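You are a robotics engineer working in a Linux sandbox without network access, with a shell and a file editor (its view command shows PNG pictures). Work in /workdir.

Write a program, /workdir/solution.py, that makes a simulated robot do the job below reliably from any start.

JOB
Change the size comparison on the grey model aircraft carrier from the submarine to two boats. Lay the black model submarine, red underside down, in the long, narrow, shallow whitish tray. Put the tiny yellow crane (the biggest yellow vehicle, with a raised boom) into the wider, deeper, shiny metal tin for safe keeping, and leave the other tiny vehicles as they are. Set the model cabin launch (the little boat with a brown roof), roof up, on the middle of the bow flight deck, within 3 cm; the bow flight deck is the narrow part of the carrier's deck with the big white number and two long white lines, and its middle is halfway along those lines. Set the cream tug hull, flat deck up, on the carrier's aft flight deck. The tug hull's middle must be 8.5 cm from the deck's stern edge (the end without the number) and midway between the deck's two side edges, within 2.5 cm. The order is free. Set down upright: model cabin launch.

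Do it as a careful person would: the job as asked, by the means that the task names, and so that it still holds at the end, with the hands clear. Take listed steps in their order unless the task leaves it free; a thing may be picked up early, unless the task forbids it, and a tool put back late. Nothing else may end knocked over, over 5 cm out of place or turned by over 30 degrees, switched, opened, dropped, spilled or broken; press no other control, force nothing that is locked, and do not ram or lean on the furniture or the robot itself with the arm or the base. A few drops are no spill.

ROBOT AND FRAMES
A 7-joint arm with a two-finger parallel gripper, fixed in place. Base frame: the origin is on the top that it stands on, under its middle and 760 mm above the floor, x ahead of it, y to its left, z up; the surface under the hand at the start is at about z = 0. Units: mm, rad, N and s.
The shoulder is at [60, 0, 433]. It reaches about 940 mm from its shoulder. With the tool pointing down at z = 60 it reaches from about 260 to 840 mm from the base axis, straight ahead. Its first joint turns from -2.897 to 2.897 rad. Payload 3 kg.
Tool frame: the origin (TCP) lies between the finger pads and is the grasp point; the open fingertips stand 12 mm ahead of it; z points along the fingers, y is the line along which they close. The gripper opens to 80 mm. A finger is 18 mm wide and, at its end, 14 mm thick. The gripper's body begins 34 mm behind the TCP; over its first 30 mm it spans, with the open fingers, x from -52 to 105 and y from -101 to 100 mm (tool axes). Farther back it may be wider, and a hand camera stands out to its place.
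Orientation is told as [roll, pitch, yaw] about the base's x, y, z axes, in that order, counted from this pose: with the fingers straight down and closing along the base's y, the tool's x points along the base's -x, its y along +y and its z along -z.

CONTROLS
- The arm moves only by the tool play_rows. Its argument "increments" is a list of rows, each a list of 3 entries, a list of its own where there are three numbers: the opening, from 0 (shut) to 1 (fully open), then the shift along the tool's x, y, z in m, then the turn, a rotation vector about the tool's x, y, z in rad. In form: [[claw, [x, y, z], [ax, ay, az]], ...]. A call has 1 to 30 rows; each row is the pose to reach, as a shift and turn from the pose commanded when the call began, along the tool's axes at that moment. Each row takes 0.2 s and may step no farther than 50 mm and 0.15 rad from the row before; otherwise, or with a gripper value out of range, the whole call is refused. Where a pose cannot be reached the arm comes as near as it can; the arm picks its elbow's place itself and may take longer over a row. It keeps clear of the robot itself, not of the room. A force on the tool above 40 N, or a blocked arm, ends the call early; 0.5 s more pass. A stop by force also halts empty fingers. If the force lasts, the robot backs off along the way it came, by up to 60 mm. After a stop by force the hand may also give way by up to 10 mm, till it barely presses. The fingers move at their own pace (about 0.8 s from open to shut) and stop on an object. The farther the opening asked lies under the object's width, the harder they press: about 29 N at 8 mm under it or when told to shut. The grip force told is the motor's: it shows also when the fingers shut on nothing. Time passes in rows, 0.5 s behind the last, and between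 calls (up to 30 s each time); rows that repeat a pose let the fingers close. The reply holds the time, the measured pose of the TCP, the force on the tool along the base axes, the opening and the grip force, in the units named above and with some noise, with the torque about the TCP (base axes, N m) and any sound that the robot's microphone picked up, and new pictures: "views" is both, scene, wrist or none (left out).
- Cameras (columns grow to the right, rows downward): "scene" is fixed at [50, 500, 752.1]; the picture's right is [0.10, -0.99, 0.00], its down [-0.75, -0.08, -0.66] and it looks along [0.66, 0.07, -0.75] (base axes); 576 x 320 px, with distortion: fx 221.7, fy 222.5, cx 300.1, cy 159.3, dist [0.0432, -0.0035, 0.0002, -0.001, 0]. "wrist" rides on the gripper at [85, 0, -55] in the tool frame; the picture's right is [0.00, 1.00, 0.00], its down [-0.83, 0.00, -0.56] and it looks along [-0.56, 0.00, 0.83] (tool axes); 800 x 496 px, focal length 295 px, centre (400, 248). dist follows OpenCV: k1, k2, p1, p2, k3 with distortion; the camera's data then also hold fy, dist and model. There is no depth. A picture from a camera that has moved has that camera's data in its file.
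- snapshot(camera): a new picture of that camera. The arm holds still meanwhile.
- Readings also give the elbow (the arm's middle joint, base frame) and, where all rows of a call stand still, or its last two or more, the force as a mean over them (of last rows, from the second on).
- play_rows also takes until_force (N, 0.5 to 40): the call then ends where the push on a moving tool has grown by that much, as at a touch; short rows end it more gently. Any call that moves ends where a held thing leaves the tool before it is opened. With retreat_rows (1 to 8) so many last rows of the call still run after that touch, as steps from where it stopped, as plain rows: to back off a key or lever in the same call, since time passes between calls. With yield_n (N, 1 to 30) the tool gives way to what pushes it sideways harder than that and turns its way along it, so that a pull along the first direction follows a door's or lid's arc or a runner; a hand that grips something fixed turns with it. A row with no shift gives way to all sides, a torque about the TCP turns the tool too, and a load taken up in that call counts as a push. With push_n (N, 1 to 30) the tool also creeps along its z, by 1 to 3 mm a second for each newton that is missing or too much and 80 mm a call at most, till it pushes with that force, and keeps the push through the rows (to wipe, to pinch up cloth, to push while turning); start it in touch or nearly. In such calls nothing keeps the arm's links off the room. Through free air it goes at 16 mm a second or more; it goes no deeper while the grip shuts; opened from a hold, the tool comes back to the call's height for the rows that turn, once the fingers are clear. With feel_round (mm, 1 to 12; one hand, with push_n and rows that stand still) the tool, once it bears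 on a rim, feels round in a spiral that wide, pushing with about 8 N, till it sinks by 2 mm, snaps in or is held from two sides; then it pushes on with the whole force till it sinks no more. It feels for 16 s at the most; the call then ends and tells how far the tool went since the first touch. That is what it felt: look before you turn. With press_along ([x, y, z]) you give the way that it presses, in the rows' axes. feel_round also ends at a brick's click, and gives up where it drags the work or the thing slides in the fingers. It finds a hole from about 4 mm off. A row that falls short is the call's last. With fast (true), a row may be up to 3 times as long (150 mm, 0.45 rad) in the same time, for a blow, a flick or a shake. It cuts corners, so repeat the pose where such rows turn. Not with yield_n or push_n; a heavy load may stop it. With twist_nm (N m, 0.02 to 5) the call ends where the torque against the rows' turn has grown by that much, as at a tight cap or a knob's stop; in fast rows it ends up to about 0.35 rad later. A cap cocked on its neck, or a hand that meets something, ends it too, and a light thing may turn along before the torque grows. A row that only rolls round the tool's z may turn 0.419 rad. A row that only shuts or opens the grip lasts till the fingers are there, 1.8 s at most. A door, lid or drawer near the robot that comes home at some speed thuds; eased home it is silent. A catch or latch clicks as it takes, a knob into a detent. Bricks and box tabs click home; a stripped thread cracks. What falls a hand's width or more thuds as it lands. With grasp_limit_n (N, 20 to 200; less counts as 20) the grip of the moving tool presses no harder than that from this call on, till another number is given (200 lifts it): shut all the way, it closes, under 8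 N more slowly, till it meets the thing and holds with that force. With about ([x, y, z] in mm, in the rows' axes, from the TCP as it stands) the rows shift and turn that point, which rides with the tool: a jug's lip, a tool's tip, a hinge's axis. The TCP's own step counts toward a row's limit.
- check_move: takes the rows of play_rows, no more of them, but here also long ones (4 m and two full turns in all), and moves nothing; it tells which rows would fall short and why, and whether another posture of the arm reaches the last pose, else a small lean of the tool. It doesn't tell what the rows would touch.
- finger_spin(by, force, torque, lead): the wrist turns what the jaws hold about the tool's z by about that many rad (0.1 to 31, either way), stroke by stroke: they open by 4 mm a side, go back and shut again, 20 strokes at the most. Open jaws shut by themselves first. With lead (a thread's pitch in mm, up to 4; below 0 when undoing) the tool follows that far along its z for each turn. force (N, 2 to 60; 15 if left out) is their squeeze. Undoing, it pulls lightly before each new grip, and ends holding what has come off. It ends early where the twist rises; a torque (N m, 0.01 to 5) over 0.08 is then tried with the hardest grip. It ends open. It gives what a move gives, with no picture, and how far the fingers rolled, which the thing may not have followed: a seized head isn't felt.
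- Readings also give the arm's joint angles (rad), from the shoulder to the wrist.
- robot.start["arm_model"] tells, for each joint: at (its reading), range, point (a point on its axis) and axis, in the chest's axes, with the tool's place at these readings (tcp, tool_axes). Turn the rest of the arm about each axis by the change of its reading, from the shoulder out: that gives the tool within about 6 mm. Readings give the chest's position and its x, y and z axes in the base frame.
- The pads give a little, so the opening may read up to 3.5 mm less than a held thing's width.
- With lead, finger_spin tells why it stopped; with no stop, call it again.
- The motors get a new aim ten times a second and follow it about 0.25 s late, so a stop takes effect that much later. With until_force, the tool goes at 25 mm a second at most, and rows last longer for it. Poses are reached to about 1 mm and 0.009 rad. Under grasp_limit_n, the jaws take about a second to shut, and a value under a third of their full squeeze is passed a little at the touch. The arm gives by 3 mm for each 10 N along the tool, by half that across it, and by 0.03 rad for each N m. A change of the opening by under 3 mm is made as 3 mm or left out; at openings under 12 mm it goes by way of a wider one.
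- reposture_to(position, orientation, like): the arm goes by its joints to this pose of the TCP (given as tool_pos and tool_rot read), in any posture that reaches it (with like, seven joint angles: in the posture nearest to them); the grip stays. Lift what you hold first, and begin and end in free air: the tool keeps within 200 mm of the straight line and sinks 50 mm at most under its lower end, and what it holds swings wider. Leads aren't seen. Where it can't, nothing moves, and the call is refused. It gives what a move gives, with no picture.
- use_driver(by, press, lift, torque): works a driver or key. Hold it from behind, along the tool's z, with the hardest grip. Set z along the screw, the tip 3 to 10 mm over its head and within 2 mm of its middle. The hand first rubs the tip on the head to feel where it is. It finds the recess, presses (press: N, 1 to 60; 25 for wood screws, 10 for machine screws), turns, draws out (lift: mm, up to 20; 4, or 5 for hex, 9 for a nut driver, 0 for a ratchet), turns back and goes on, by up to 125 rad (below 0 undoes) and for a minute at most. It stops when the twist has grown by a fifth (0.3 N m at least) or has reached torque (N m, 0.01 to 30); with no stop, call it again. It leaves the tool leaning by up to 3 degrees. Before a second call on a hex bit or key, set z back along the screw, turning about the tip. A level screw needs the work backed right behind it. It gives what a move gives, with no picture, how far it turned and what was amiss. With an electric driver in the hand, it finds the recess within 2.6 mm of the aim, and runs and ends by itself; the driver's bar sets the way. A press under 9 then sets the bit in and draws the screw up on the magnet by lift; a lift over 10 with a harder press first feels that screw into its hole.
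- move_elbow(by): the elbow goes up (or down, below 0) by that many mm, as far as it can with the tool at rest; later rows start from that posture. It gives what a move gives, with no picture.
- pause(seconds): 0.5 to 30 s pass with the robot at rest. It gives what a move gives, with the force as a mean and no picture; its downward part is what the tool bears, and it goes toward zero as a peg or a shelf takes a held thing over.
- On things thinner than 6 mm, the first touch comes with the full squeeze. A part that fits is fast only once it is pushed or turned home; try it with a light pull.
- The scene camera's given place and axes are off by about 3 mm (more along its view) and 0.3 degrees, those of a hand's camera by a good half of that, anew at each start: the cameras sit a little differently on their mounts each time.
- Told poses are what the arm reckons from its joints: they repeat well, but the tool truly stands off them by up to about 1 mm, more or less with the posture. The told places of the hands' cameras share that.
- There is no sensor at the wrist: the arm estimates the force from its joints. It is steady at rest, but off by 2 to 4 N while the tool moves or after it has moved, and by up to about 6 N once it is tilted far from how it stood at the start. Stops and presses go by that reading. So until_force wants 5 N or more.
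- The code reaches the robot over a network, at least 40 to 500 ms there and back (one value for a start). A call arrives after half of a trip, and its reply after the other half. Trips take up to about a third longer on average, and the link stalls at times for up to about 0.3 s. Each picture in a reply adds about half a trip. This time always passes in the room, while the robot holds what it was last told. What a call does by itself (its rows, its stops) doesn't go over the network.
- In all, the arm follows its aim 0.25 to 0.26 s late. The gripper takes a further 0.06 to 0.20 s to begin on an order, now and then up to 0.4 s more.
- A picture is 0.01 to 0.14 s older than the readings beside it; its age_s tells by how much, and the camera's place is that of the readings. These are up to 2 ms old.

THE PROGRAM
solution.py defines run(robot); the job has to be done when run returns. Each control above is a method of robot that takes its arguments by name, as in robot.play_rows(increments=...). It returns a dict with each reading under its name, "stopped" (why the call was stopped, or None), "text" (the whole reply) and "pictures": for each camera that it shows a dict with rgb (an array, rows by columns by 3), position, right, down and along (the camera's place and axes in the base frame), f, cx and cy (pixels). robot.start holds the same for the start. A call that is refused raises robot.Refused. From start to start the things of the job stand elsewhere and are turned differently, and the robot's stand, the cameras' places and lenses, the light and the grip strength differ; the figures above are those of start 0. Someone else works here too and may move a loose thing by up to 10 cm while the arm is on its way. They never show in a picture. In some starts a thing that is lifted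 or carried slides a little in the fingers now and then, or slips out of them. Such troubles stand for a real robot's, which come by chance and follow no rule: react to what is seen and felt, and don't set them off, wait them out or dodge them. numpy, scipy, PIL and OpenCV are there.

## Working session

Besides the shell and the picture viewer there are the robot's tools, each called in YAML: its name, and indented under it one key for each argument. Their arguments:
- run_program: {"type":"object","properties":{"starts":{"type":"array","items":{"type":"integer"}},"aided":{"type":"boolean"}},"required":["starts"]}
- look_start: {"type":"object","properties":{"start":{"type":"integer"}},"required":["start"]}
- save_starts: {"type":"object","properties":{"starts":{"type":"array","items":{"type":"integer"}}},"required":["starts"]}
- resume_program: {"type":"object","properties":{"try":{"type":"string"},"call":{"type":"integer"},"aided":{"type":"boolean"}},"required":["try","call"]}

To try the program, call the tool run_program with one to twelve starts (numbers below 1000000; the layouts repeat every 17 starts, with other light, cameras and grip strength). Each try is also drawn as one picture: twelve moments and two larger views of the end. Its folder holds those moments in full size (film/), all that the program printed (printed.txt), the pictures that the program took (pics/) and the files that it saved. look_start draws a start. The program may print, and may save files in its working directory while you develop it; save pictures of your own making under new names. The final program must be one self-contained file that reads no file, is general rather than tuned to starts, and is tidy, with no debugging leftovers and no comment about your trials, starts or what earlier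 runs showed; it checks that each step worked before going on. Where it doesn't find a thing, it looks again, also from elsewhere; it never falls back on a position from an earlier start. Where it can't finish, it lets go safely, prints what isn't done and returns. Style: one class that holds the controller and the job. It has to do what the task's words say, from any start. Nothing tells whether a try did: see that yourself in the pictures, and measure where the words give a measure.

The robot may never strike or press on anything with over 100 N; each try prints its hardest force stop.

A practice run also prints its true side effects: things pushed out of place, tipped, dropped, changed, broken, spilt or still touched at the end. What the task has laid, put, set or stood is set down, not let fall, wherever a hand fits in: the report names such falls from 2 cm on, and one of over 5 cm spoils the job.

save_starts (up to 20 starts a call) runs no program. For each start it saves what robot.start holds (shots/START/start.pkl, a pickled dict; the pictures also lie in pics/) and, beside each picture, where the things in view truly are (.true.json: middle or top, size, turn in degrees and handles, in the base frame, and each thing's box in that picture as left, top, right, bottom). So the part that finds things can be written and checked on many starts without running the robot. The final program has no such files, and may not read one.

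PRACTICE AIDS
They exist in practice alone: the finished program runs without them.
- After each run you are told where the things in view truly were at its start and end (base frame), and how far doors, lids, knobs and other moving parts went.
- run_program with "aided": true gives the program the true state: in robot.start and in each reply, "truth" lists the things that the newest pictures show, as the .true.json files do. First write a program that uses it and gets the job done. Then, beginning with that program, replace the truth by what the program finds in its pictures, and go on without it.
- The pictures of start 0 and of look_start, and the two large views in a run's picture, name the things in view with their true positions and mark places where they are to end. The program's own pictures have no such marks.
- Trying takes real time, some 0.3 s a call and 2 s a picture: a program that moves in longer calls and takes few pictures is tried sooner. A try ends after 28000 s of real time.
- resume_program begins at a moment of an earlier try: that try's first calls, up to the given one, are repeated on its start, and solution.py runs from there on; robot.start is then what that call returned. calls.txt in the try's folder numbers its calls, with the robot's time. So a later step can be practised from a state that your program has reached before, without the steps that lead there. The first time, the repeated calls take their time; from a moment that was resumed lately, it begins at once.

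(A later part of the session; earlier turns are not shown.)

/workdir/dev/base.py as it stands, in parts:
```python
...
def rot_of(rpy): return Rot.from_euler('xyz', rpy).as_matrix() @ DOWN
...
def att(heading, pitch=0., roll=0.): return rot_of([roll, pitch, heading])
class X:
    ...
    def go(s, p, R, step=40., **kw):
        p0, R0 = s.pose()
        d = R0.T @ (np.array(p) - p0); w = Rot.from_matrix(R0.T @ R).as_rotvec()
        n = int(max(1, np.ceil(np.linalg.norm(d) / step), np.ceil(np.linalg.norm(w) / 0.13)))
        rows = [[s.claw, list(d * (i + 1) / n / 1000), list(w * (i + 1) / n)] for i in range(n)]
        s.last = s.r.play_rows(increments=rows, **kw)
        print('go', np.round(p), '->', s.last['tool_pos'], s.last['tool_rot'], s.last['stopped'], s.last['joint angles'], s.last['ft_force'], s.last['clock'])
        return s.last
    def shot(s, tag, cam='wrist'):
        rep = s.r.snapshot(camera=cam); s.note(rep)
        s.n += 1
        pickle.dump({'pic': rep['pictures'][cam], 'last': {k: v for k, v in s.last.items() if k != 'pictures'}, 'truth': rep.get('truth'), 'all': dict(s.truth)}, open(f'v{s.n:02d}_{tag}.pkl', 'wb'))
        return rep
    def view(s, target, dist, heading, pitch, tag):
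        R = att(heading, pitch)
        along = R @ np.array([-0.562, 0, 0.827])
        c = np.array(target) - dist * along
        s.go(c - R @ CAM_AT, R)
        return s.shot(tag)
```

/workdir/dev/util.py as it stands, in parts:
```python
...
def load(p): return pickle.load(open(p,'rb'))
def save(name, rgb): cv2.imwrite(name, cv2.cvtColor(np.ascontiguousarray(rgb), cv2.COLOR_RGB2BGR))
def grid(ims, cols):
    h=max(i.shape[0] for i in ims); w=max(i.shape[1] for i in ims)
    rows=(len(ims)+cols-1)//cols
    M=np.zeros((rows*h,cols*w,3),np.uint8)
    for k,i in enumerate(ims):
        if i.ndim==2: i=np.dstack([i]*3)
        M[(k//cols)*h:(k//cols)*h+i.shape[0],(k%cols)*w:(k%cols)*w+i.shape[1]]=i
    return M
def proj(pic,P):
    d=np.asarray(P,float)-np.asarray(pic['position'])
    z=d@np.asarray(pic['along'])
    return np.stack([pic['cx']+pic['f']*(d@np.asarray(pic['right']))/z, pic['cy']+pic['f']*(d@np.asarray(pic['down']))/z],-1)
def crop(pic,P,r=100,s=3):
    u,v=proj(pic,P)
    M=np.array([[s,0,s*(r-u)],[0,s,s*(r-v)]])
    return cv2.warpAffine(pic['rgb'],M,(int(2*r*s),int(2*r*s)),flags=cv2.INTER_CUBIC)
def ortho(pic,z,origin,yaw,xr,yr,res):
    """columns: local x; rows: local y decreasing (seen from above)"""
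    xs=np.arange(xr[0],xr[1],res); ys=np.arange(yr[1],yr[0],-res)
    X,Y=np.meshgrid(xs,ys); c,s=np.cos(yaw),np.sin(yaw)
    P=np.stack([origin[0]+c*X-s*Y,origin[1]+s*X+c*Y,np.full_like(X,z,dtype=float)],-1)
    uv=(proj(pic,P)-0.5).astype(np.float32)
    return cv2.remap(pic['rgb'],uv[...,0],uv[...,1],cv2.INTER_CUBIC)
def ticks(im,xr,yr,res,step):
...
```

View /tmp/a.png

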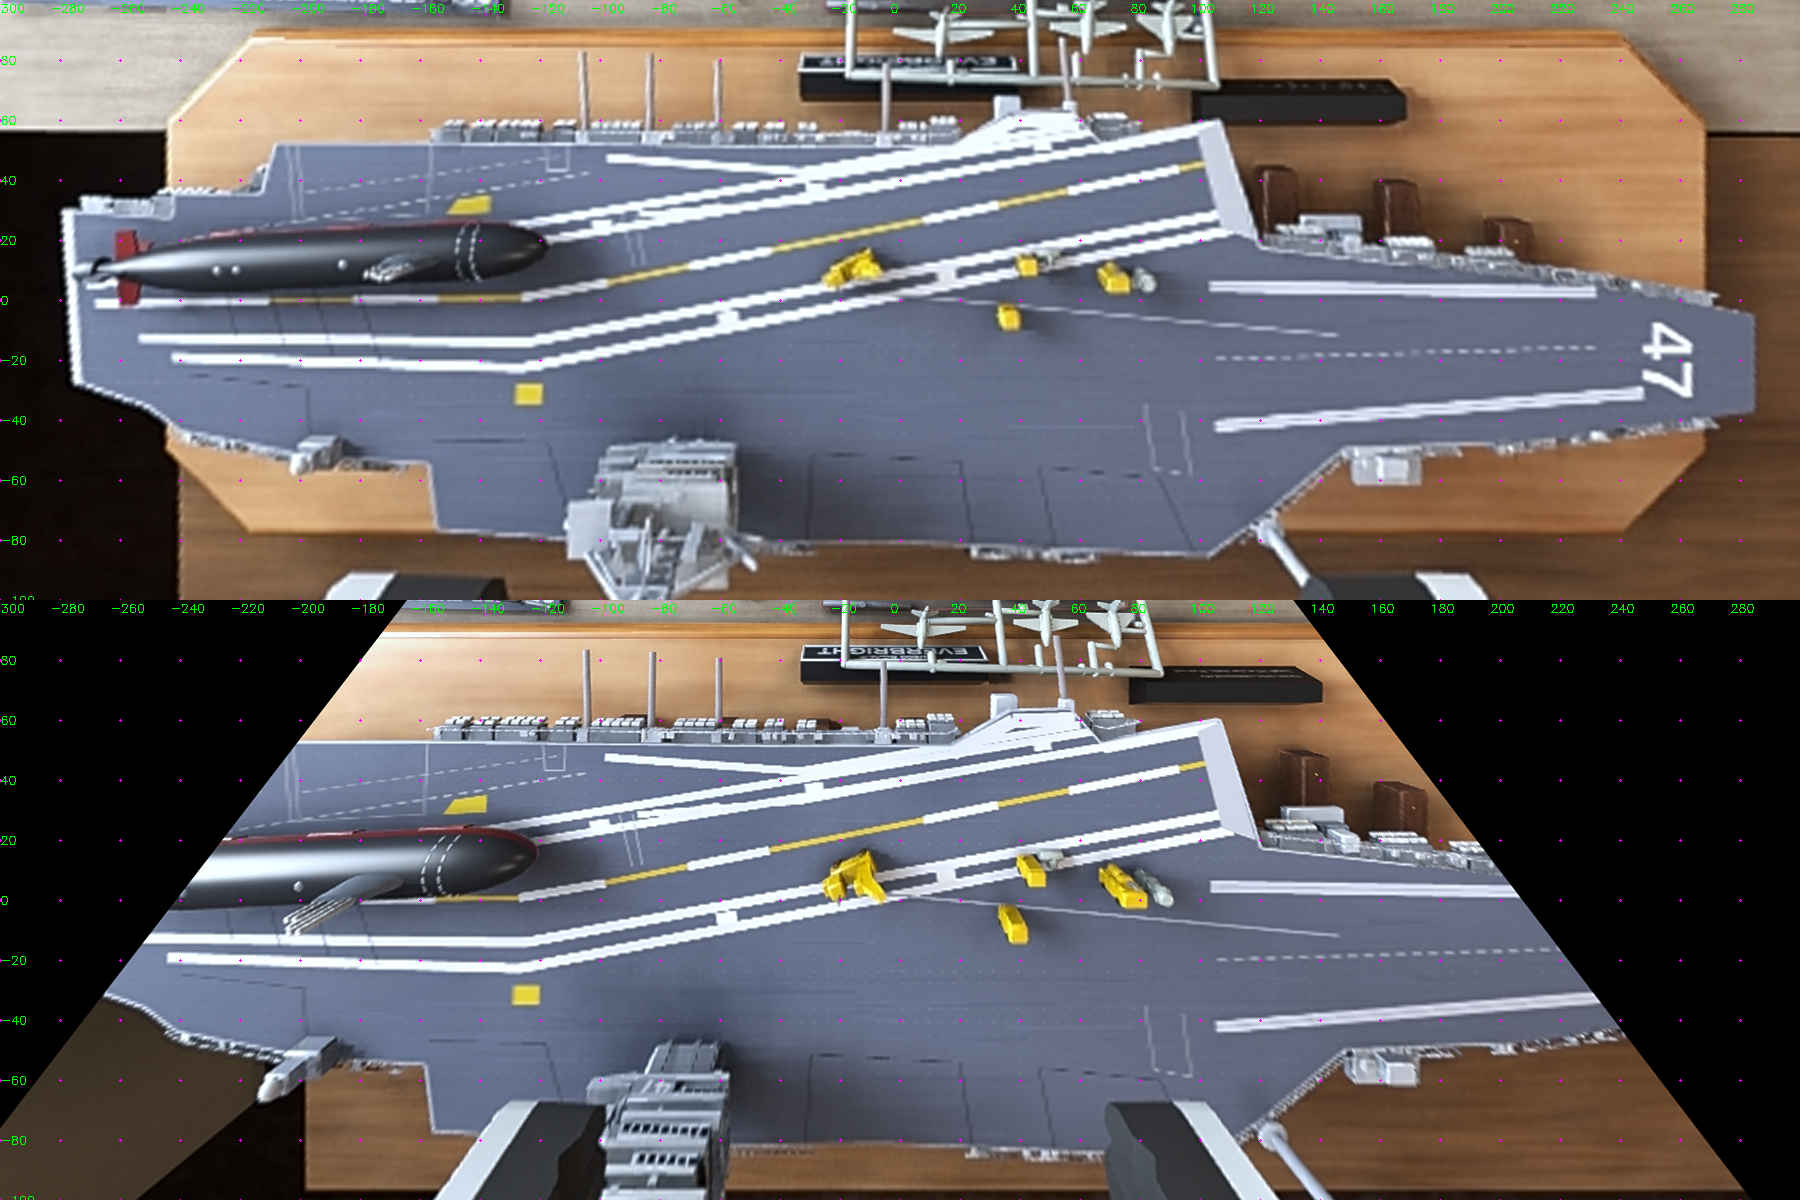

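```bash
cd /workdir/dev; cat > kin.py <<'EOF'
from base import *
class Kin:
    def __init__(s, start):
        m = start['arm_model']; base = np.array(start['chest position'])
        s.at = np.array(m['at']); s.lo, s.hi = np.array(m['range']).T
        s.pt = np.array(m['point']) + base; s.ax = np.array(m['axis']); s.ax /= np.linalg.norm(s.ax,axis=1)[:,None]
        s.p0 = np.array(m['tcp']) + base; s.R0 = Rot.from_matrix(np.array(m['tool_axes']).T).as_matrix()
    def fk(s, q):
        R = np.eye(3); t = np.zeros(3); pts = []; axs = []
        steps = Rot.from_rotvec(s.ax * (q - s.at)[:, None]).as_matrix()
        for i in range(7):
            pts.append(R @ s.pt[i] + t); axs.append(R @ s.ax[i])
            t = t + R @ (s.pt[i] - steps[i] @ s.pt[i]); R = R @ steps[i]
        return R @ s.p0 + t, R @ s.R0, np.array(pts), np.array(axs)
    def ik(s, p, R, q, iters=80):
        q = np.array(q, float)
        for _ in range(iters):
            pp, RR, pts, axs = s.fk(q)
            e = np.r_[p - pp, 300 * Rot.from_matrix(R @ RR.T).as_rotvec()]
            if np.linalg.norm(e) < 0.2: break
            J = np.vstack([np.cross(axs, pp - pts).T, 300 * axs.T])
            dq = J.T @ np.linalg.solve(J @ J.T + 200 * np.eye(6), e)
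            q = np.clip(q + dq * min(1, 0.3 / np.abs(dq).max()), s.lo, s.hi)
        return q, np.linalg.norm(e)
EOF
python3 -c "
from kin import *
from util import *
st=load('/workdir/shots/0/start.pkl'); k=Kin(st)
np.set_printoptions(precision=2,suppress=True)
for f in sorted(glob.glob('/workdir/runs/002_start0/v*.pkl'))[:5]:
    l=load(f)['last']; p,R,pts,_=k.fk(np.array(l['joint angles'])); print(p-l['tool_pos'], np.linalg.norm(pts[5]-pts[0]))
# wrist distance against elbow angle
for q4 in (0.1,0.3,0.47,0.6,0.8,1.0):
    q=k.at.copy();q[3]=q4; pts=k.fk(q)[2]; print(q4,np.linalg.norm(pts[5]-pts[0]))
def need(p,R):
    w=np.array(p)-207*R[:,2]-np.array([60,0,433.])
    h=w-(w@R[:,2])*R[:,2]
    return np.hypot(np.linalg.norm(h)-88,w@R[:,2])
for P,deck in (((652,630,94),90),((652,580,94),90),((907,-15,94),45),((871,-51,94),45)):
    az=np.degrees(np.arctan2(P[1],P[0]-60)); print(P,az)
    for off in (0,15,30,45):
        print('  heading off deck',off,[round(need(P,att(np.radians(deck-off),-np.radians(l)))) for l in (0,10,20,30,35,40,45,50,60)])
for P,ax in (((373,752,12),95),((798,268,12),50),((427,704,12),95)):
    print(P,[round(need(P,att(np.radians(ax),-np.radians(l)))) for l in (0,10,20,30,35,40,45,50,60)])
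"

```

```text
[0.31 0.21 0.42] 503.1969593066906
[ 0.17  0.08 -0.45] 573.4442035483886
[0.45 0.41 0.73] 650.5701733860467
[-0.1   0.03  0.42] 603.6150724341222
[ 0.78 -0.36  0.34] 599.4870985130054
0.1 707.4361596511725
0.3 716.9252725043668
0.47 719.4090843576466
0.6 717.8327280905804
0.8 709.5445129300774
1.0 694.2302853512014
(652, 630, 94) 46.78112785124883
  heading off deck 0 [788, 765, 747, 733, 728, 724, 720, 718, 716]
  heading off deck 15 [788, 761, 738, 722, 716, 711, 708, 706, 704]
  heading off deck 30 [788, 758, 734, 716, 710, 706, 704, 704, 707]
  heading off deck 45 [788, 757, 732, 714, 709, 705, 704, 705, 713]
(652, 580, 94) 44.41337429248945
  heading off deck 0 [752, 731, 714, 701, 696, 692, 689, 687, 686]
  heading off deck 15 [752, 726, 705, 689, 683, 679, 676, 674, 672]
  heading off deck 30 [752, 723, 699, 682, 677, 673, 671, 671, 673]
  heading off deck 45 [752, 722, 697, 680, 675, 672, 670, 672, 681]
(907, -15, 94) -1.014577168378214
  heading off deck 0 [771, 749, 732, 719, 714, 710, 707, 705, 703]
  heading off deck 15 [771, 744, 723, 707, 701, 697, 693, 691, 689]
  heading off deck 30 [771, 741, 717, 700, 694, 690, 688, 688, 689]
  heading off deck 45 [771, 740, 715, 698, 692, 689, 688, 689, 697]
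(871, -51, 94) -3.598325538235067
  heading off deck 0 [737, 717, 700, 688, 684, 680, 678, 676, 675]
  heading off deck 15 [737, 711, 691, 675, 670, 666, 662, 660, 658]
  heading off deck 30 [737, 708, 685, 668, 662, 658, 656, 656, 657]
  heading off deck 45 [737, 706, 682, 665, 660, 656, 656, 657, 666]
(373, 752, 12) [757, 733, 714, 702, 698, 695, 693, 692, 692]
(798, 268, 12) [729, 706, 688, 676, 672, 669, 668, 667, 666]
(427, 704, 12) [738, 715, 697, 685, 681, 678, 677, 676, 675]
```

```bash
cd /workdir; cat dev/base.py > solution.py; cat >> solution.py <<'EOF'
def run(robot):
    x = X(robot)
    T = lambda n: np.array(x.truth[n].get('centre', x.truth[n].get('top')))
    x.go([450, 300, 450], att(0.6))
    x.go([270, 520, 600], att(np.pi/2)); x.shot('hand_side', 'scene')
    x.go([270, 520, 600], att(np.pi)); x.shot('hand_back', 'scene')
    x.go([270, 520, 600], att(np.pi*1.2)); x.shot('hand_obl', 'scene')
    x.go([270, 520, 600], att(np.pi/2))
    x.go([270, 520, 600], att(0)); x.shot('hand_front', 'scene')
    x.go([400, 400, 300], att(0.))
    for c in (0.5, 0.25, 0.0):
        x.claw = c
        x.last = robot.play_rows(increments=[[c, [0,0,0], [0,0,0]]]*3); print(x.last['text']); x.shot(f'open{c}')
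    x.claw = 1.
    x.view([619, 215, 92], 160, 0., -0.7, 'sublow')
    x.view([623, 388, 92], 150, 0.3, -0.7, 'cranelow')
    x.view([700, 320, 120], 260, 0., -0.7, 'island')
    x.view([700, 520, 100], 220, 0., -0.7, 'mast')
    x.go([600, 450, 280], att(0.8))
    x.view([690, 420, 82], 300, 1.57, 0.3, 'islandtop')
    x.view([640, 520, 82], 300, 0.6, 0.3, 'masttop')
    x.view([619, 215, 92], 200, 1.57, 0.597, 'subtop')
    x.view([623, 388, 92], 190, 1.92, 0.597, 'cranetop')
    x.go([400, 400, 300], att(0.8))
    x.view([249, 443, 16], 160, 1.57, 0.597, 'launchtop')
    x.view([362, 682, 16], 190, 1.57, 0.4, 'tugtop')
    x.view([324, 156, 16], 220, 1.57, 0.597, 'traytop')
EOF
```

```text
(no output)
```

run_program:
  starts: [0]
  aided: true

```text
start 0: the program ran to its end; ended at 58 s after 41 calls; force stops 0; side effects: none; picture: runs/003_start0/film.png
truly, at the start (base frame, mm): model submarine middle [619.0, 215.0, 99.0], turned -87.0 degrees; weighing tray top [324.0, 156.0, 1.0], turned -86.0 degrees; tiny crash crane middle [623.0, 388.0, 92.0], turned -90.0 degrees; offcut tin middle [394.0, 483.0, 14.0], turned -64.0 degrees; model cabin launch middle [249.0, 443.0, 16.0], turned -90.0 degrees; bow flight deck top [652.0, 580.0, 82.0], turned -90.0 degrees; tug hull middle [362.0, 682.0, 10.0], turned -85.0 degrees; aft flight deck top [638.0, 215.0, 82.0], turned -90.0 degrees; dial middle [520.0, -210.0, 48.0], turned to 0.0 degrees (shut 0.0, open 355.0); booklet cover middle [464.0, 130.0, 3.0], turned to -0.0 degrees (shut 0.0, open 180.0); instruction booklet middle [464.0, 130.0, 1.0], turned -91.0 degrees; plain light sprue rod middle [529.0, 141.0, 4.0], turned -90.0 degrees; kitchen timer middle [520.0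, -210.0, 17.0], turned -90.0 degrees; light runner with three pins middle [518.0, 155.0, 5.0], turned -90.0 degrees; stubby thick light offcut middle [490.0, 162.0, 5.0], turned -90.0 degrees; thin dark sprue rod middle [497.0, 164.0, 4.0], turned -87.0 degrees
truly, at the end (base frame, mm): model submarine middle [619.0, 215.0, 99.0], turned -87.0 degrees; weighing tray top [324.0, 156.0, 1.0], turned -86.0 degrees; offcut tin middle [394.0, 483.0, 14.0], turned -64.0 degrees; model cabin launch middle [249.0, 443.0, 16.0], turned -90.0 degrees; bow flight deck top [652.0, 580.0, 82.0], turned -90.0 degrees; tug hull middle [362.0, 682.0, 10.0], turned -85.0 degrees; aft flight deck top [638.0, 215.0, 82.0], turned -90.0 degrees; weighing tray middle [324.0, 156.0, 7.0], turned -86.0 degrees; tiny jet middle [190.0, 222.0, 4.0], turned -90.0 degrees; spare runner middle [190.0, 220.0, 2.0], turned -90.0 degrees; booklet cover middle [464.0, 130.0, 3.0], turned to -0.0 degrees (shut 0.0, open 180.0); instruction booklet middle [464.0, 130.0, 1.0], turned -91.0 degrees; thin dark sprue rod middle [492.0, 185.0, 4.0], turned -90.0 degrees; stubby thick light offcut middle [490.0, 162.0, 5.0], turned -90.0 degrees; long light runner with a long branch middle [497.0, 186.0, 5.0], turned -90.0 degrees; thin dark sprue rod middle [497.0, 164.0, 4.0], turned -87.0 degrees
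truly, parts that move: dial turns from 0 (shut) to 355 (open) degrees: 0 at the start, 0 to 0 on the way, 0 at the end; booklet cover turns from 0 (shut) to 180 (open) degrees: -0 at the start, -0 to -0 on the way, -0 at the end; kitchen scale tare button slides from 0 (shut) to 2 (open) mm: -0 at the start, -0 to -0 on the way, -0 at the end
, 737.1]
joints allow a turn about the tool's z of: [1.222, -4.538]
chest position: [0.2, 0.1, 433.1]
chest axes: [[1.0, 0.0, 0.0], [0.0, 1.0, 0.0], [0.0, 0.0, 1.0]]
clock: 26.1
tool_pos: [399.7, 400.7, 299.4]
tool_rot: [0.002, 0.003, 0.003]
ft_force: [0.5, 1.1, 0.7]
mean force: [0.51, 1.08, 0.81]
moment: [-0.11, 0.16, -0.07]
gripper_width: 0.0
grip_force: 22.7
joint angles: [1.035, 0.12, -0.169, 2.29, 0.037, 0.733, 0.838]
elbow: [132.0, 95.0, 737.1]
joints allow a turn about the tool's z of: [1.222, -4.538]
chest position: [0.2, 0.1, 433.1]
chest axes: [[1.0, 0.0, 0.0], [0.0, 1.0, 0.0], [0.0, 0.0, 1.0]]
go [565. 215. 148.] -> [565.9, 215.3, 149.4] [0.0, -0.696, 0.002] None [1.415, 1.009, -1.019, 2.414, -0.522, -0.564, 1.442] [-1.1, 0.0, 1.6] 28.7
go [581. 375. 145.] -> [581.6, 375.0, 144.7] [-0.009, -0.705, 0.302] None [1.377, 1.004, -0.88, 2.084, -0.649, -0.433, 1.41] [-0.4, 0.1, 2.5] 30.6
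go [550. 320. 203.] -> [550.2, 319.4, 201.6] [0.003, -0.7, 0.004] None [1.583, 0.787, -1.023, 2.349, -0.56, -0.237, 1.471] [-0.4, 1.1, 1.4] 32.2
go [589. 520. 172.] -> [588.7, 520.3, 173.2] [-0.002, -0.694, -0.002] None [1.328, 0.946, -0.611, 1.684, -0.436, 0.243, 1.445] [-0.2, 0.3, 0.6] 34.3
go [600 450 280] -> [599.1, 449.3, 279.8] [-0.002, -0.005, 0.803] None [0.539, 0.635, 0.19, 1.56, -0.14, 0.955, -0.03] [-1.0, 0.0, 0.4] 37.2
go [690. 397. 291.] -> [690.7, 396.7, 291.7] [0.002, 0.298, 1.567] None [0.525, 0.946, 0.182, 0.96, -0.384, 1.443, -0.833] [0.6, -0.7, -0.9] 39.4
go [621. 507. 291.] -> [659.0, 445.2, 291.2] [-0.004, 0.298, 1.136] None [0.646, 1.206, 0.119, 0.468, -0.241, 1.738, -0.442] [0.4, 0.2, 0.2] 41.1
go [619. 254. 199.] -> [619.7, 253.6, 198.5] [0.005, 0.595, 1.579] None [0.581, 0.691, -0.026, 1.676, -0.524, 1.173, -0.716] [0.1, 1.2, 1.3] 43.5
go [610. 425. 189.] -> [609.1, 425.1, 188.7] [0.002, 0.599, 1.922] None [0.754, 0.925, 0.054, 1.292, -0.607, 1.274, -0.843] [0.1, 1.1, 0.4] 45.4
go [400 400 300] -> [400.6, 399.2, 299.0] [0.002, -0.004, 0.794] None [0.686, 0.119, 0.178, 2.297, -0.03, 0.726, 0.093] [-1.2, 0.6, 0.2] 48.4
go [249. 482.  83.] -> [248.4, 481.4, 82.7] [0.003, 0.601, 1.579] None [1.014, 0.84, 0.257, 1.777, -0.408, 1.169, -0.051] [1.0, 0.7, 0.8] 50.8
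go [362. 702. 119.] -> [337.6, 654.4, 112.3] [0.002, 0.44, 1.574] None [1.162, 1.482, 0.206, 0.422, -0.351, 1.667, -0.307] [0.4, -0.2, 0.5] 53.4
go [324. 195. 143.] -> [323.3, 195.7, 142.9] [-0.008, 0.594, 1.567] None [0.712, 0.279, 0.068, 2.613, -0.627, 0.796, -0.222] [-0.4, 1.3, 1.2] 57.2
```

```bash
cd /workdir/dev; grep -v "^go" ../runs/003_start0/printed.txt | grep -E "clock|gripper_width|grip_force" | tr '\n' ' '; python3 -c "
from util import *
R='/workdir/runs/003_start0/'
L=lambda n: load(glob.glob(R+'v*_'+n+'.pkl')[0])['pic']
save('/tmp/a.png',grid([cv2.resize(L(n)['rgb'][:220,130:470],None,fx=2,fy=2,interpolation=cv2.INTER_CUBIC) for n in ['hand_side','hand_back','hand_obl','hand_front']],2))
save('/tmp/b.png',grid([crop(L('sublow'),[619,215,99],160,2.5)[260:560],crop(L('subtop'),[619,215,99],160,2.5).transpose(1,0,2)[250:550],np.hstack([crop(L('cranelow'),[623,388,92],25,6),crop(L('cranetop'),[623,388,92],25,6)]),np.hstack([crop(L('launchtop'),[249,443,16],60,2.5),L('open0.0')['rgb'][196:,150:650]])],2))
"
```

```text
clock: 22.6 gripper_width: 40.0 grip_force: 0.1 clock: 24.4 gripper_width: 20.0 grip_force: 0.1 clock: 26.1 gripper_width: 0.0 grip_force: 22.7 
```

View /tmp/a.png

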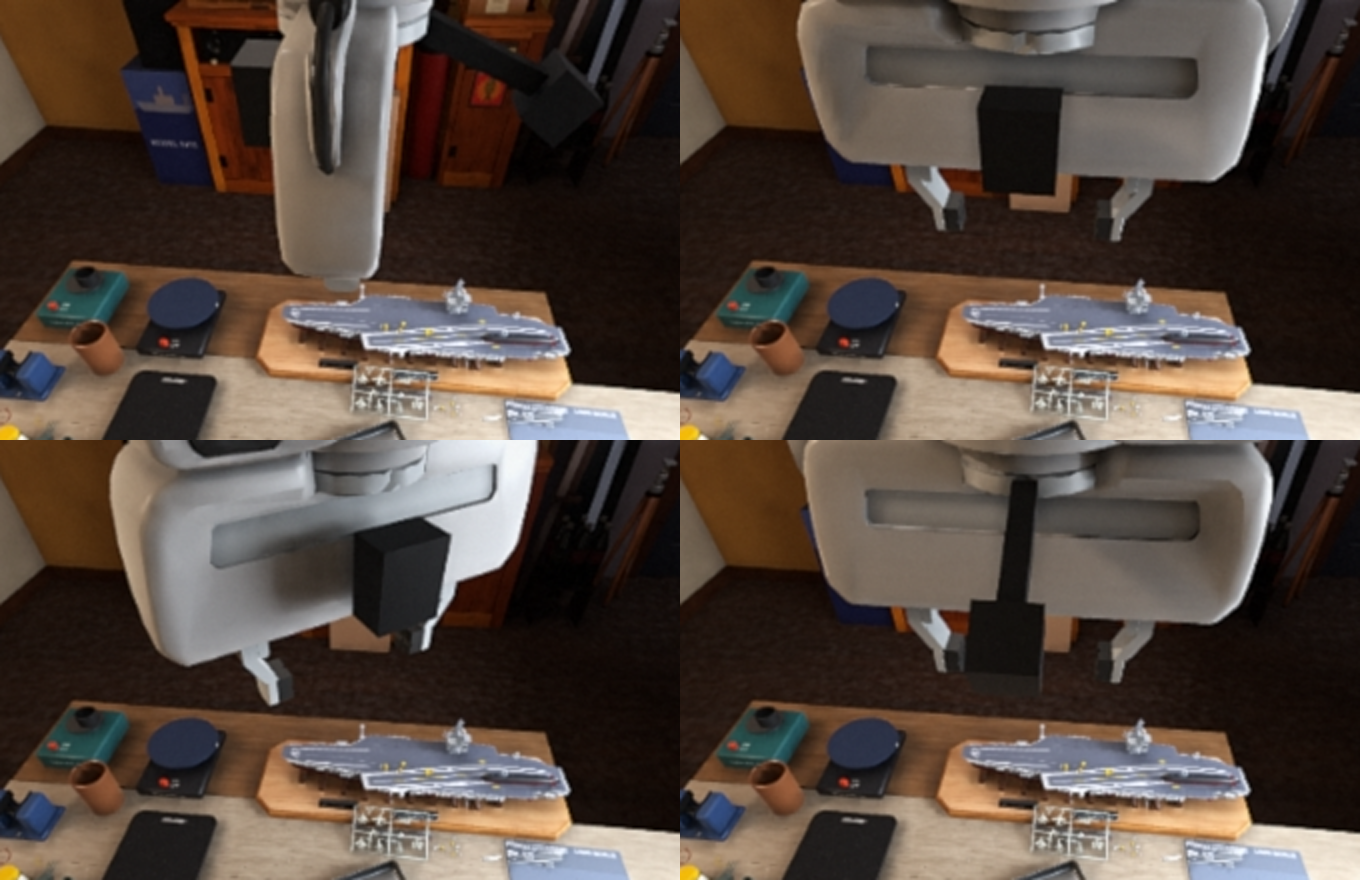

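View /tmp/b.png

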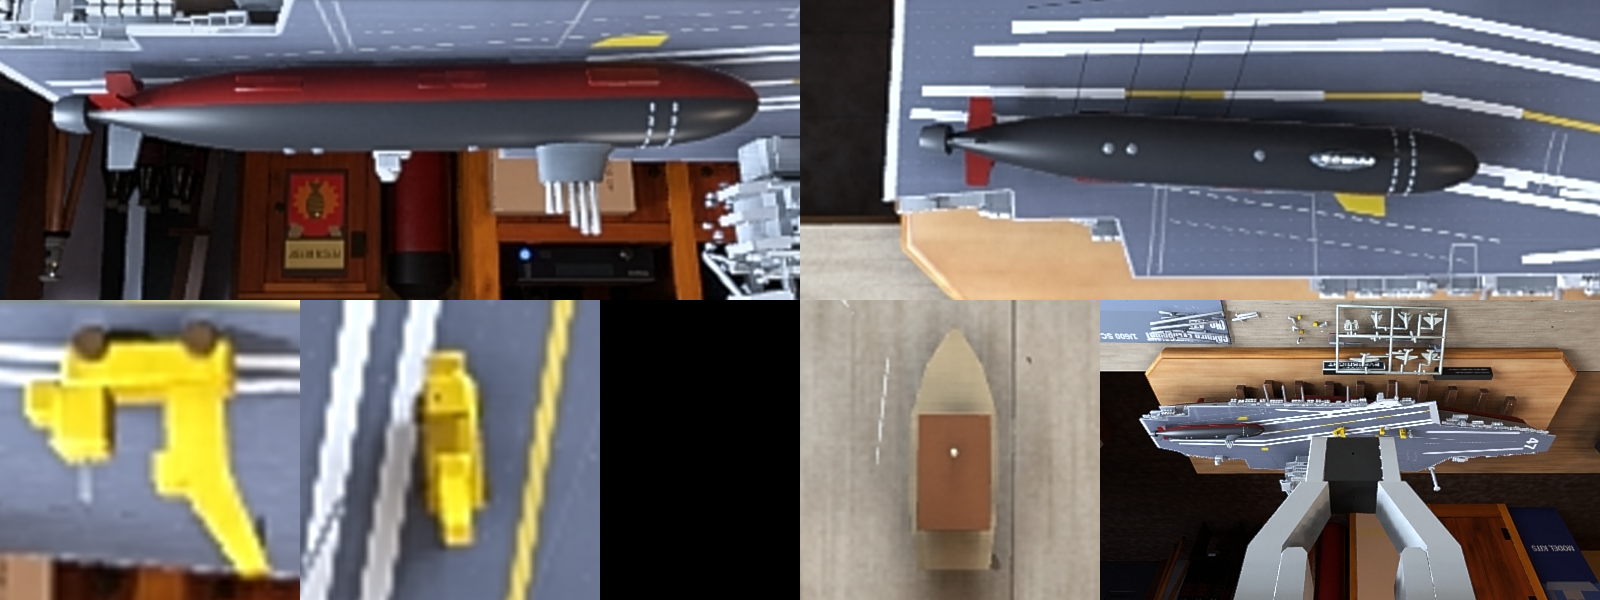

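```bash
cd /workdir/dev; cat > ov1.py <<'EOF'
from util import *
from base import *
R='/workdir/runs/003_start0/'
def L(n,R=R): return load(glob.glob(R+'v*_'+n+'.pkl')[0])
def projd(pic,P):
    if 'dist' not in pic: return proj(pic,P)
    d=np.asarray(P,float)-pic['position']; c=np.stack([d@pic['right'],d@pic['down'],d@pic['along']],-1).reshape(-1,3)
    K=np.array([[pic['f'],0,pic['cx']],[0,pic['fy'],pic['cy']],[0,0,1]])
    return cv2.projectPoints(c,np.zeros(3),np.zeros(3),K,np.array(pic['dist'],float))[0].reshape(-1,2)
def box(im,pic,b,p,Rm,s,off,col=(0,255,0)):
    C=np.array([[x,y,z] for x in b[0:2] for y in b[2:4] for z in b[4:6]],float)@Rm.T+p
    uv=(projd(pic,C)-off)*s
    for i in range(8):
        for j in (1,2,4):
            if not i&j: cv2.line(im,tuple(uv[i].round().astype(int)),tuple(uv[i|j].round().astype(int)),col,1,cv2.LINE_AA)
if __name__=='__main__':
    ims=[]
    for n in ['hand_side','hand_back','hand_obl','hand_front']:
        d=L(n); pic=d['pic']; p=np.array(d['last']['tool_pos']); Rm=rot_of(d['last']['tool_rot'])
        im=cv2.resize(pic['rgb'][:140,160:440],None,fx=2.5,fy=2.5,interpolation=cv2.INTER_CUBIC)
        box(im,pic,(-19,19,-101,101,-100,-34),p,Rm,2.5,(160,0))
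        box(im,pic,(-52,-22,-14,14,-82,-42),p,Rm,2.5,(160,0),(255,255,0))
        box(im,pic,(74,108,-13,13,-82,-48),p,Rm,2.5,(160,0),(255,0,255))
        ims.append(im)
    save('/tmp/a.png',grid(ims,2))
    ims=[]
    RC=np.array([[0,-1,0],[1,0,0],[0,0,1.]]); pc=np.array([636,404,82.])
    for n,c in [('island',(700,322,125)),('islandtop',(700,322,125)),('mast',(713,527,100)),('masttop',(713,527,100)),('sublow',(684,212,92)),('subtop',(684,212,92))]:
        pic=L(n)['pic']; u,v=proj(pic,c); im=crop(pic,c,80,2.5); off=(u-80,v-80)
        box(im,pic,(-102,-54,-80,-46,0,45),pc,RC,2.5,off); box(im,pic,(-95,-60,-80,-50,45,86),pc,RC,2.5,off,(255,255,0))
        box(im,pic,(118,128,-82,-72,0,36),pc,RC,2.5,off); box(im,pic,(-196,-184,-54,-43,0,18),pc,RC,2.5,off)
        ims.append(im)
    save('/tmp/b.png',grid(ims,3))
EOF
python3 ov1.py
```

```text
(no output)
```

View /tmp/a.png

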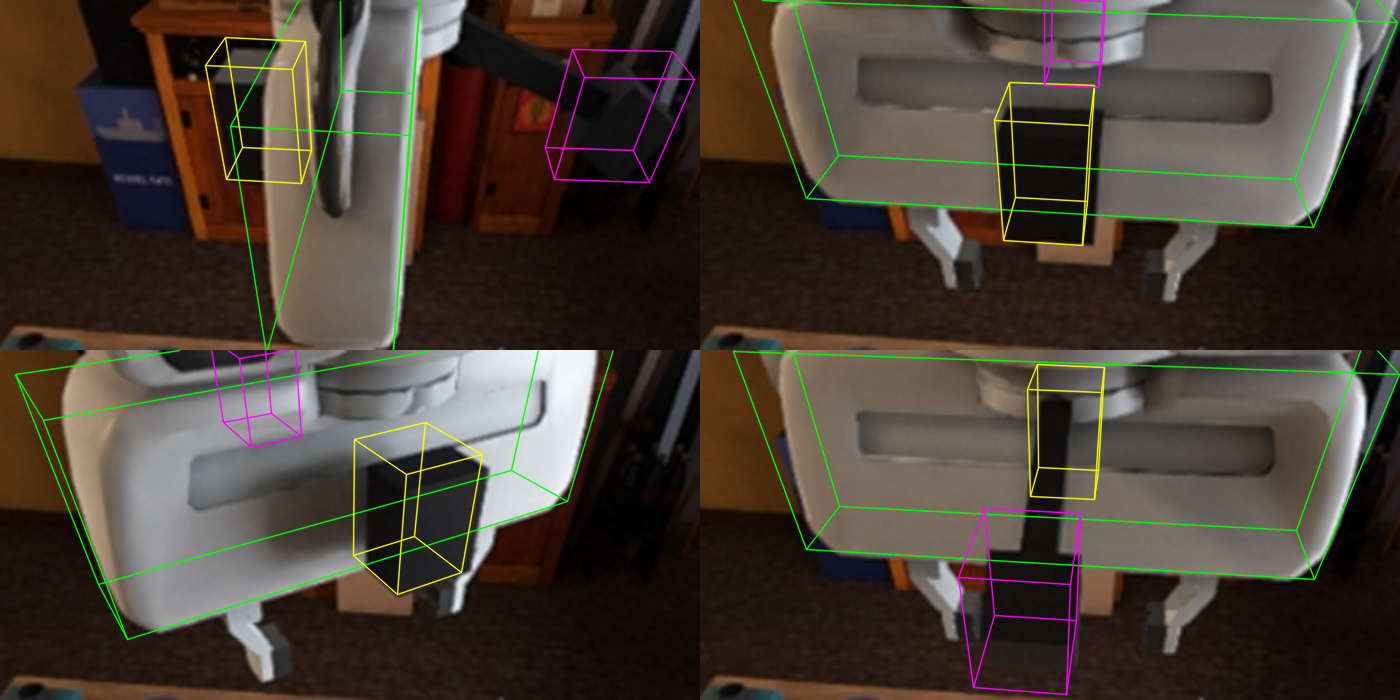

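View /tmp/b.png

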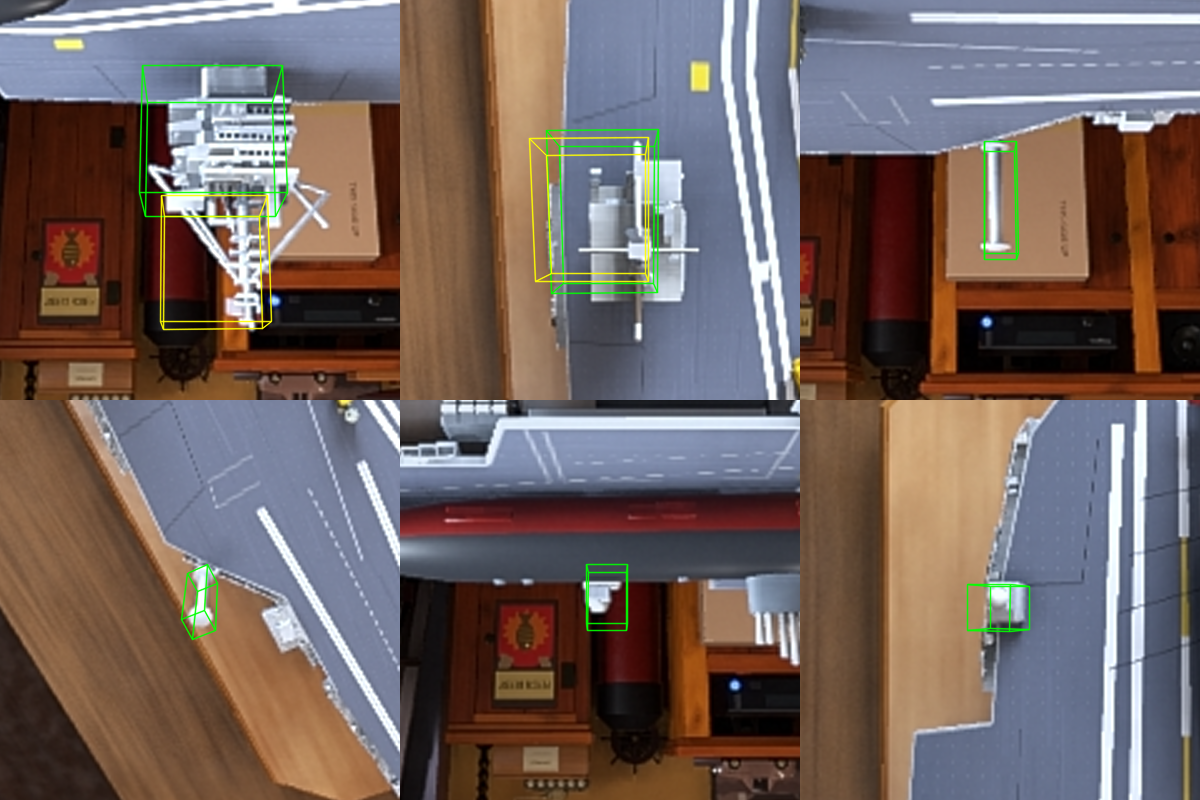

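```bash
cd /workdir/dev; cat > ov2.py <<'EOF'
from ov1 import *
R2='/workdir/runs/002_start0/'
print([t for t in L('traytop')['truth'] if 'tray' in t['name']])
ims=[]
def add(n,Rr,z,c,yaw,xr,yr,res,step):
    ims.append(ticks(ortho(L(n,Rr)['pic'],z,c,np.radians(yaw),xr,yr,res),xr,yr,res,step))
add('traytop',R,14,(324,156),-86,(-100,100),(-35,35),0.25,10)
add('tray',R2,14,(324,156),-86,(-100,100),(-35,35),0.25,10)
add('tugtop',R,15,(362,682),95,(-57,57),(-22,22),1/7,10)
add('tug',R2,15,(362,682),95,(-57,57),(-22,22),1/7,10)
add('launchtop',R,21,(249,443),-90,(-40,40),(-15,15),0.1,5)
add('launch2',R2,21,(249,443),-90,(-40,40),(-15,15),0.1,5)
add('subtop',R,90.5,(619,215),93,(-80,80),(-15,15),0.2,10)
add('sub',R2,90.5,(619,215),93,(-80,80),(-15,15),0.2,10)
save('/tmp/a.png',np.vstack([grid(ims[i:i+2],2)[:,:1596] for i in range(0,8,2)]))
EOF
python3 ov2.py
```

```text
[{'name': 'weighing tray', 'top': [324.0, 156.0, 1.0], 'size': [172.0, 48.0], 'yaw': -86.0}, {'name': 'weighing tray', 'centre': [324.0, 156.0, 7.0], 'size': [180.0, 56.0, 14.0], 'yaw': -86.0, 'tilt': 0, 'foot_top_z': [0.0, 14.0]}]
```

View /tmp/a.png

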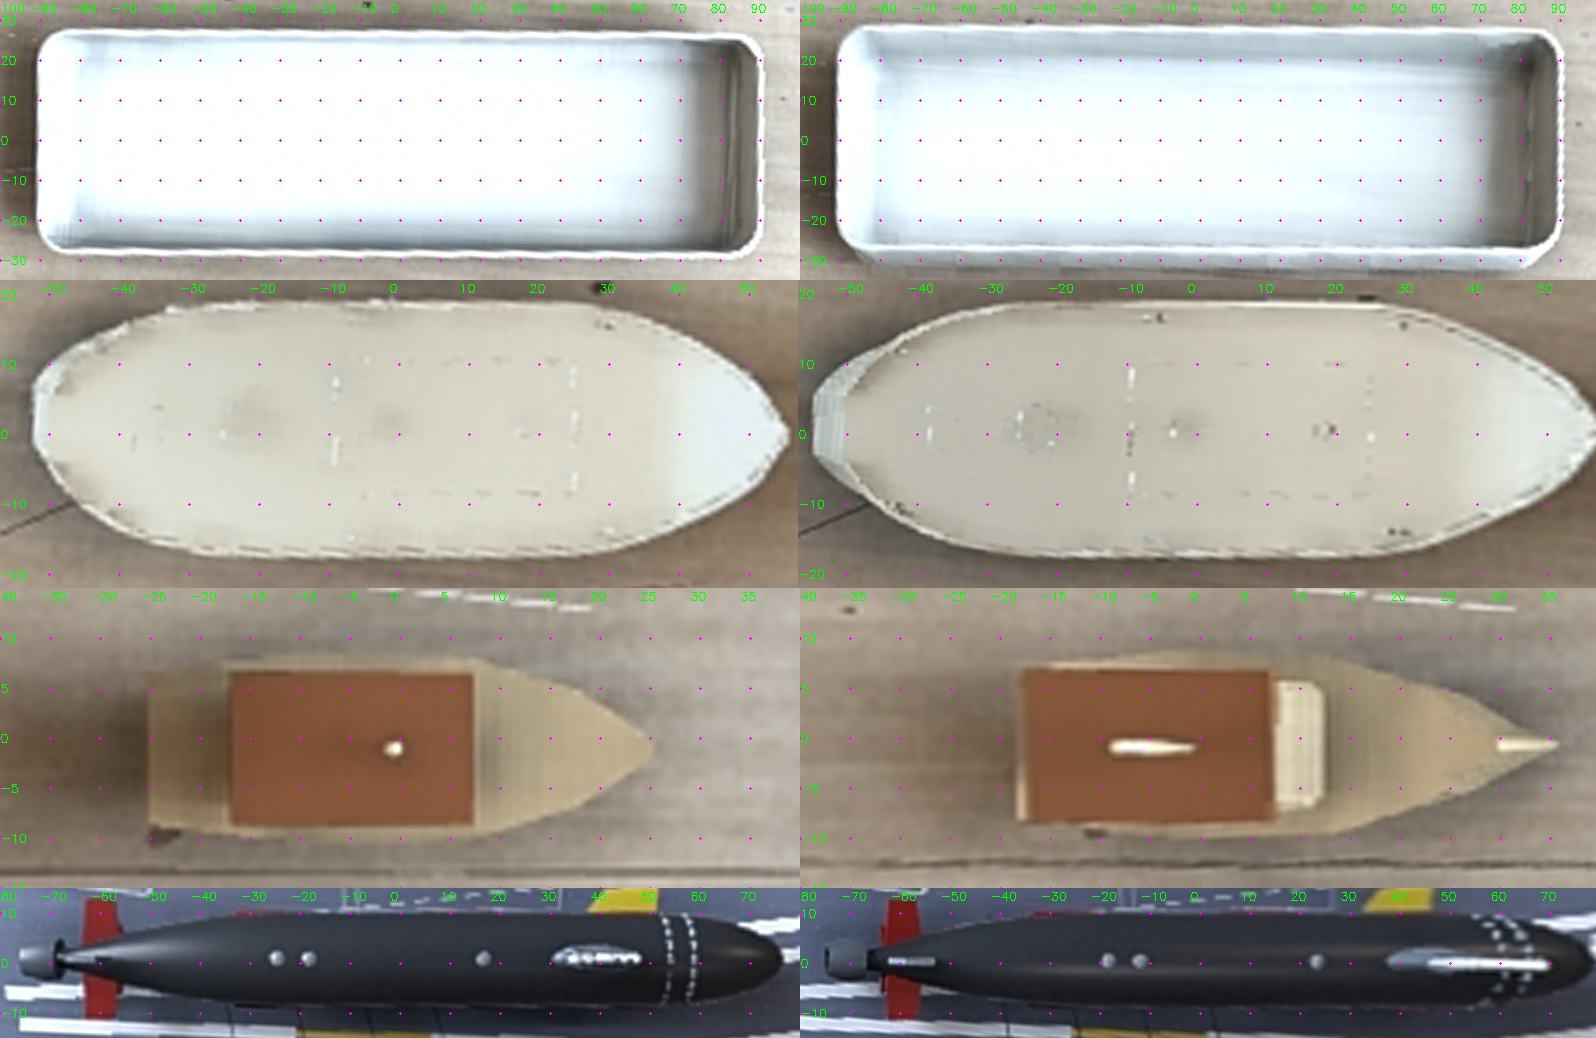

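```bash
cd /workdir/dev; df -h /workdir | tail -1; cat > ov3.py <<'EOF'
from ov1 import *
R2='/workdir/runs/002_start0/'
ims=[]
B=(-260,145,-230,230,80,100)
for pic in [L('survey0',R2)['pic'],L('survey1',R2)['pic']]:
    im=pic['rgb'].copy(); box(im,pic,B,np.zeros(3),np.eye(3),1,(0,0)); ims.append(im[:200])
for s in (8,12,13,11):
    pic=load(f'/workdir/shots/{s}/start.pkl')['pictures']['scene']
    im=cv2.resize(pic['rgb'],None,fx=1.388,fy=1.388,interpolation=cv2.INTER_CUBIC); box(im,pic,B,np.zeros(3),np.eye(3),1.388,(0,0)); ims.append(im)
save('/tmp/a.png',np.vstack([grid(ims[:2],2)[:,:1598],grid(ims[2:],2)[:,:1598]]))
EOF
python3 ov3.py
```

```text
/dev/vda        252G  1.5G   80G   2% /
```

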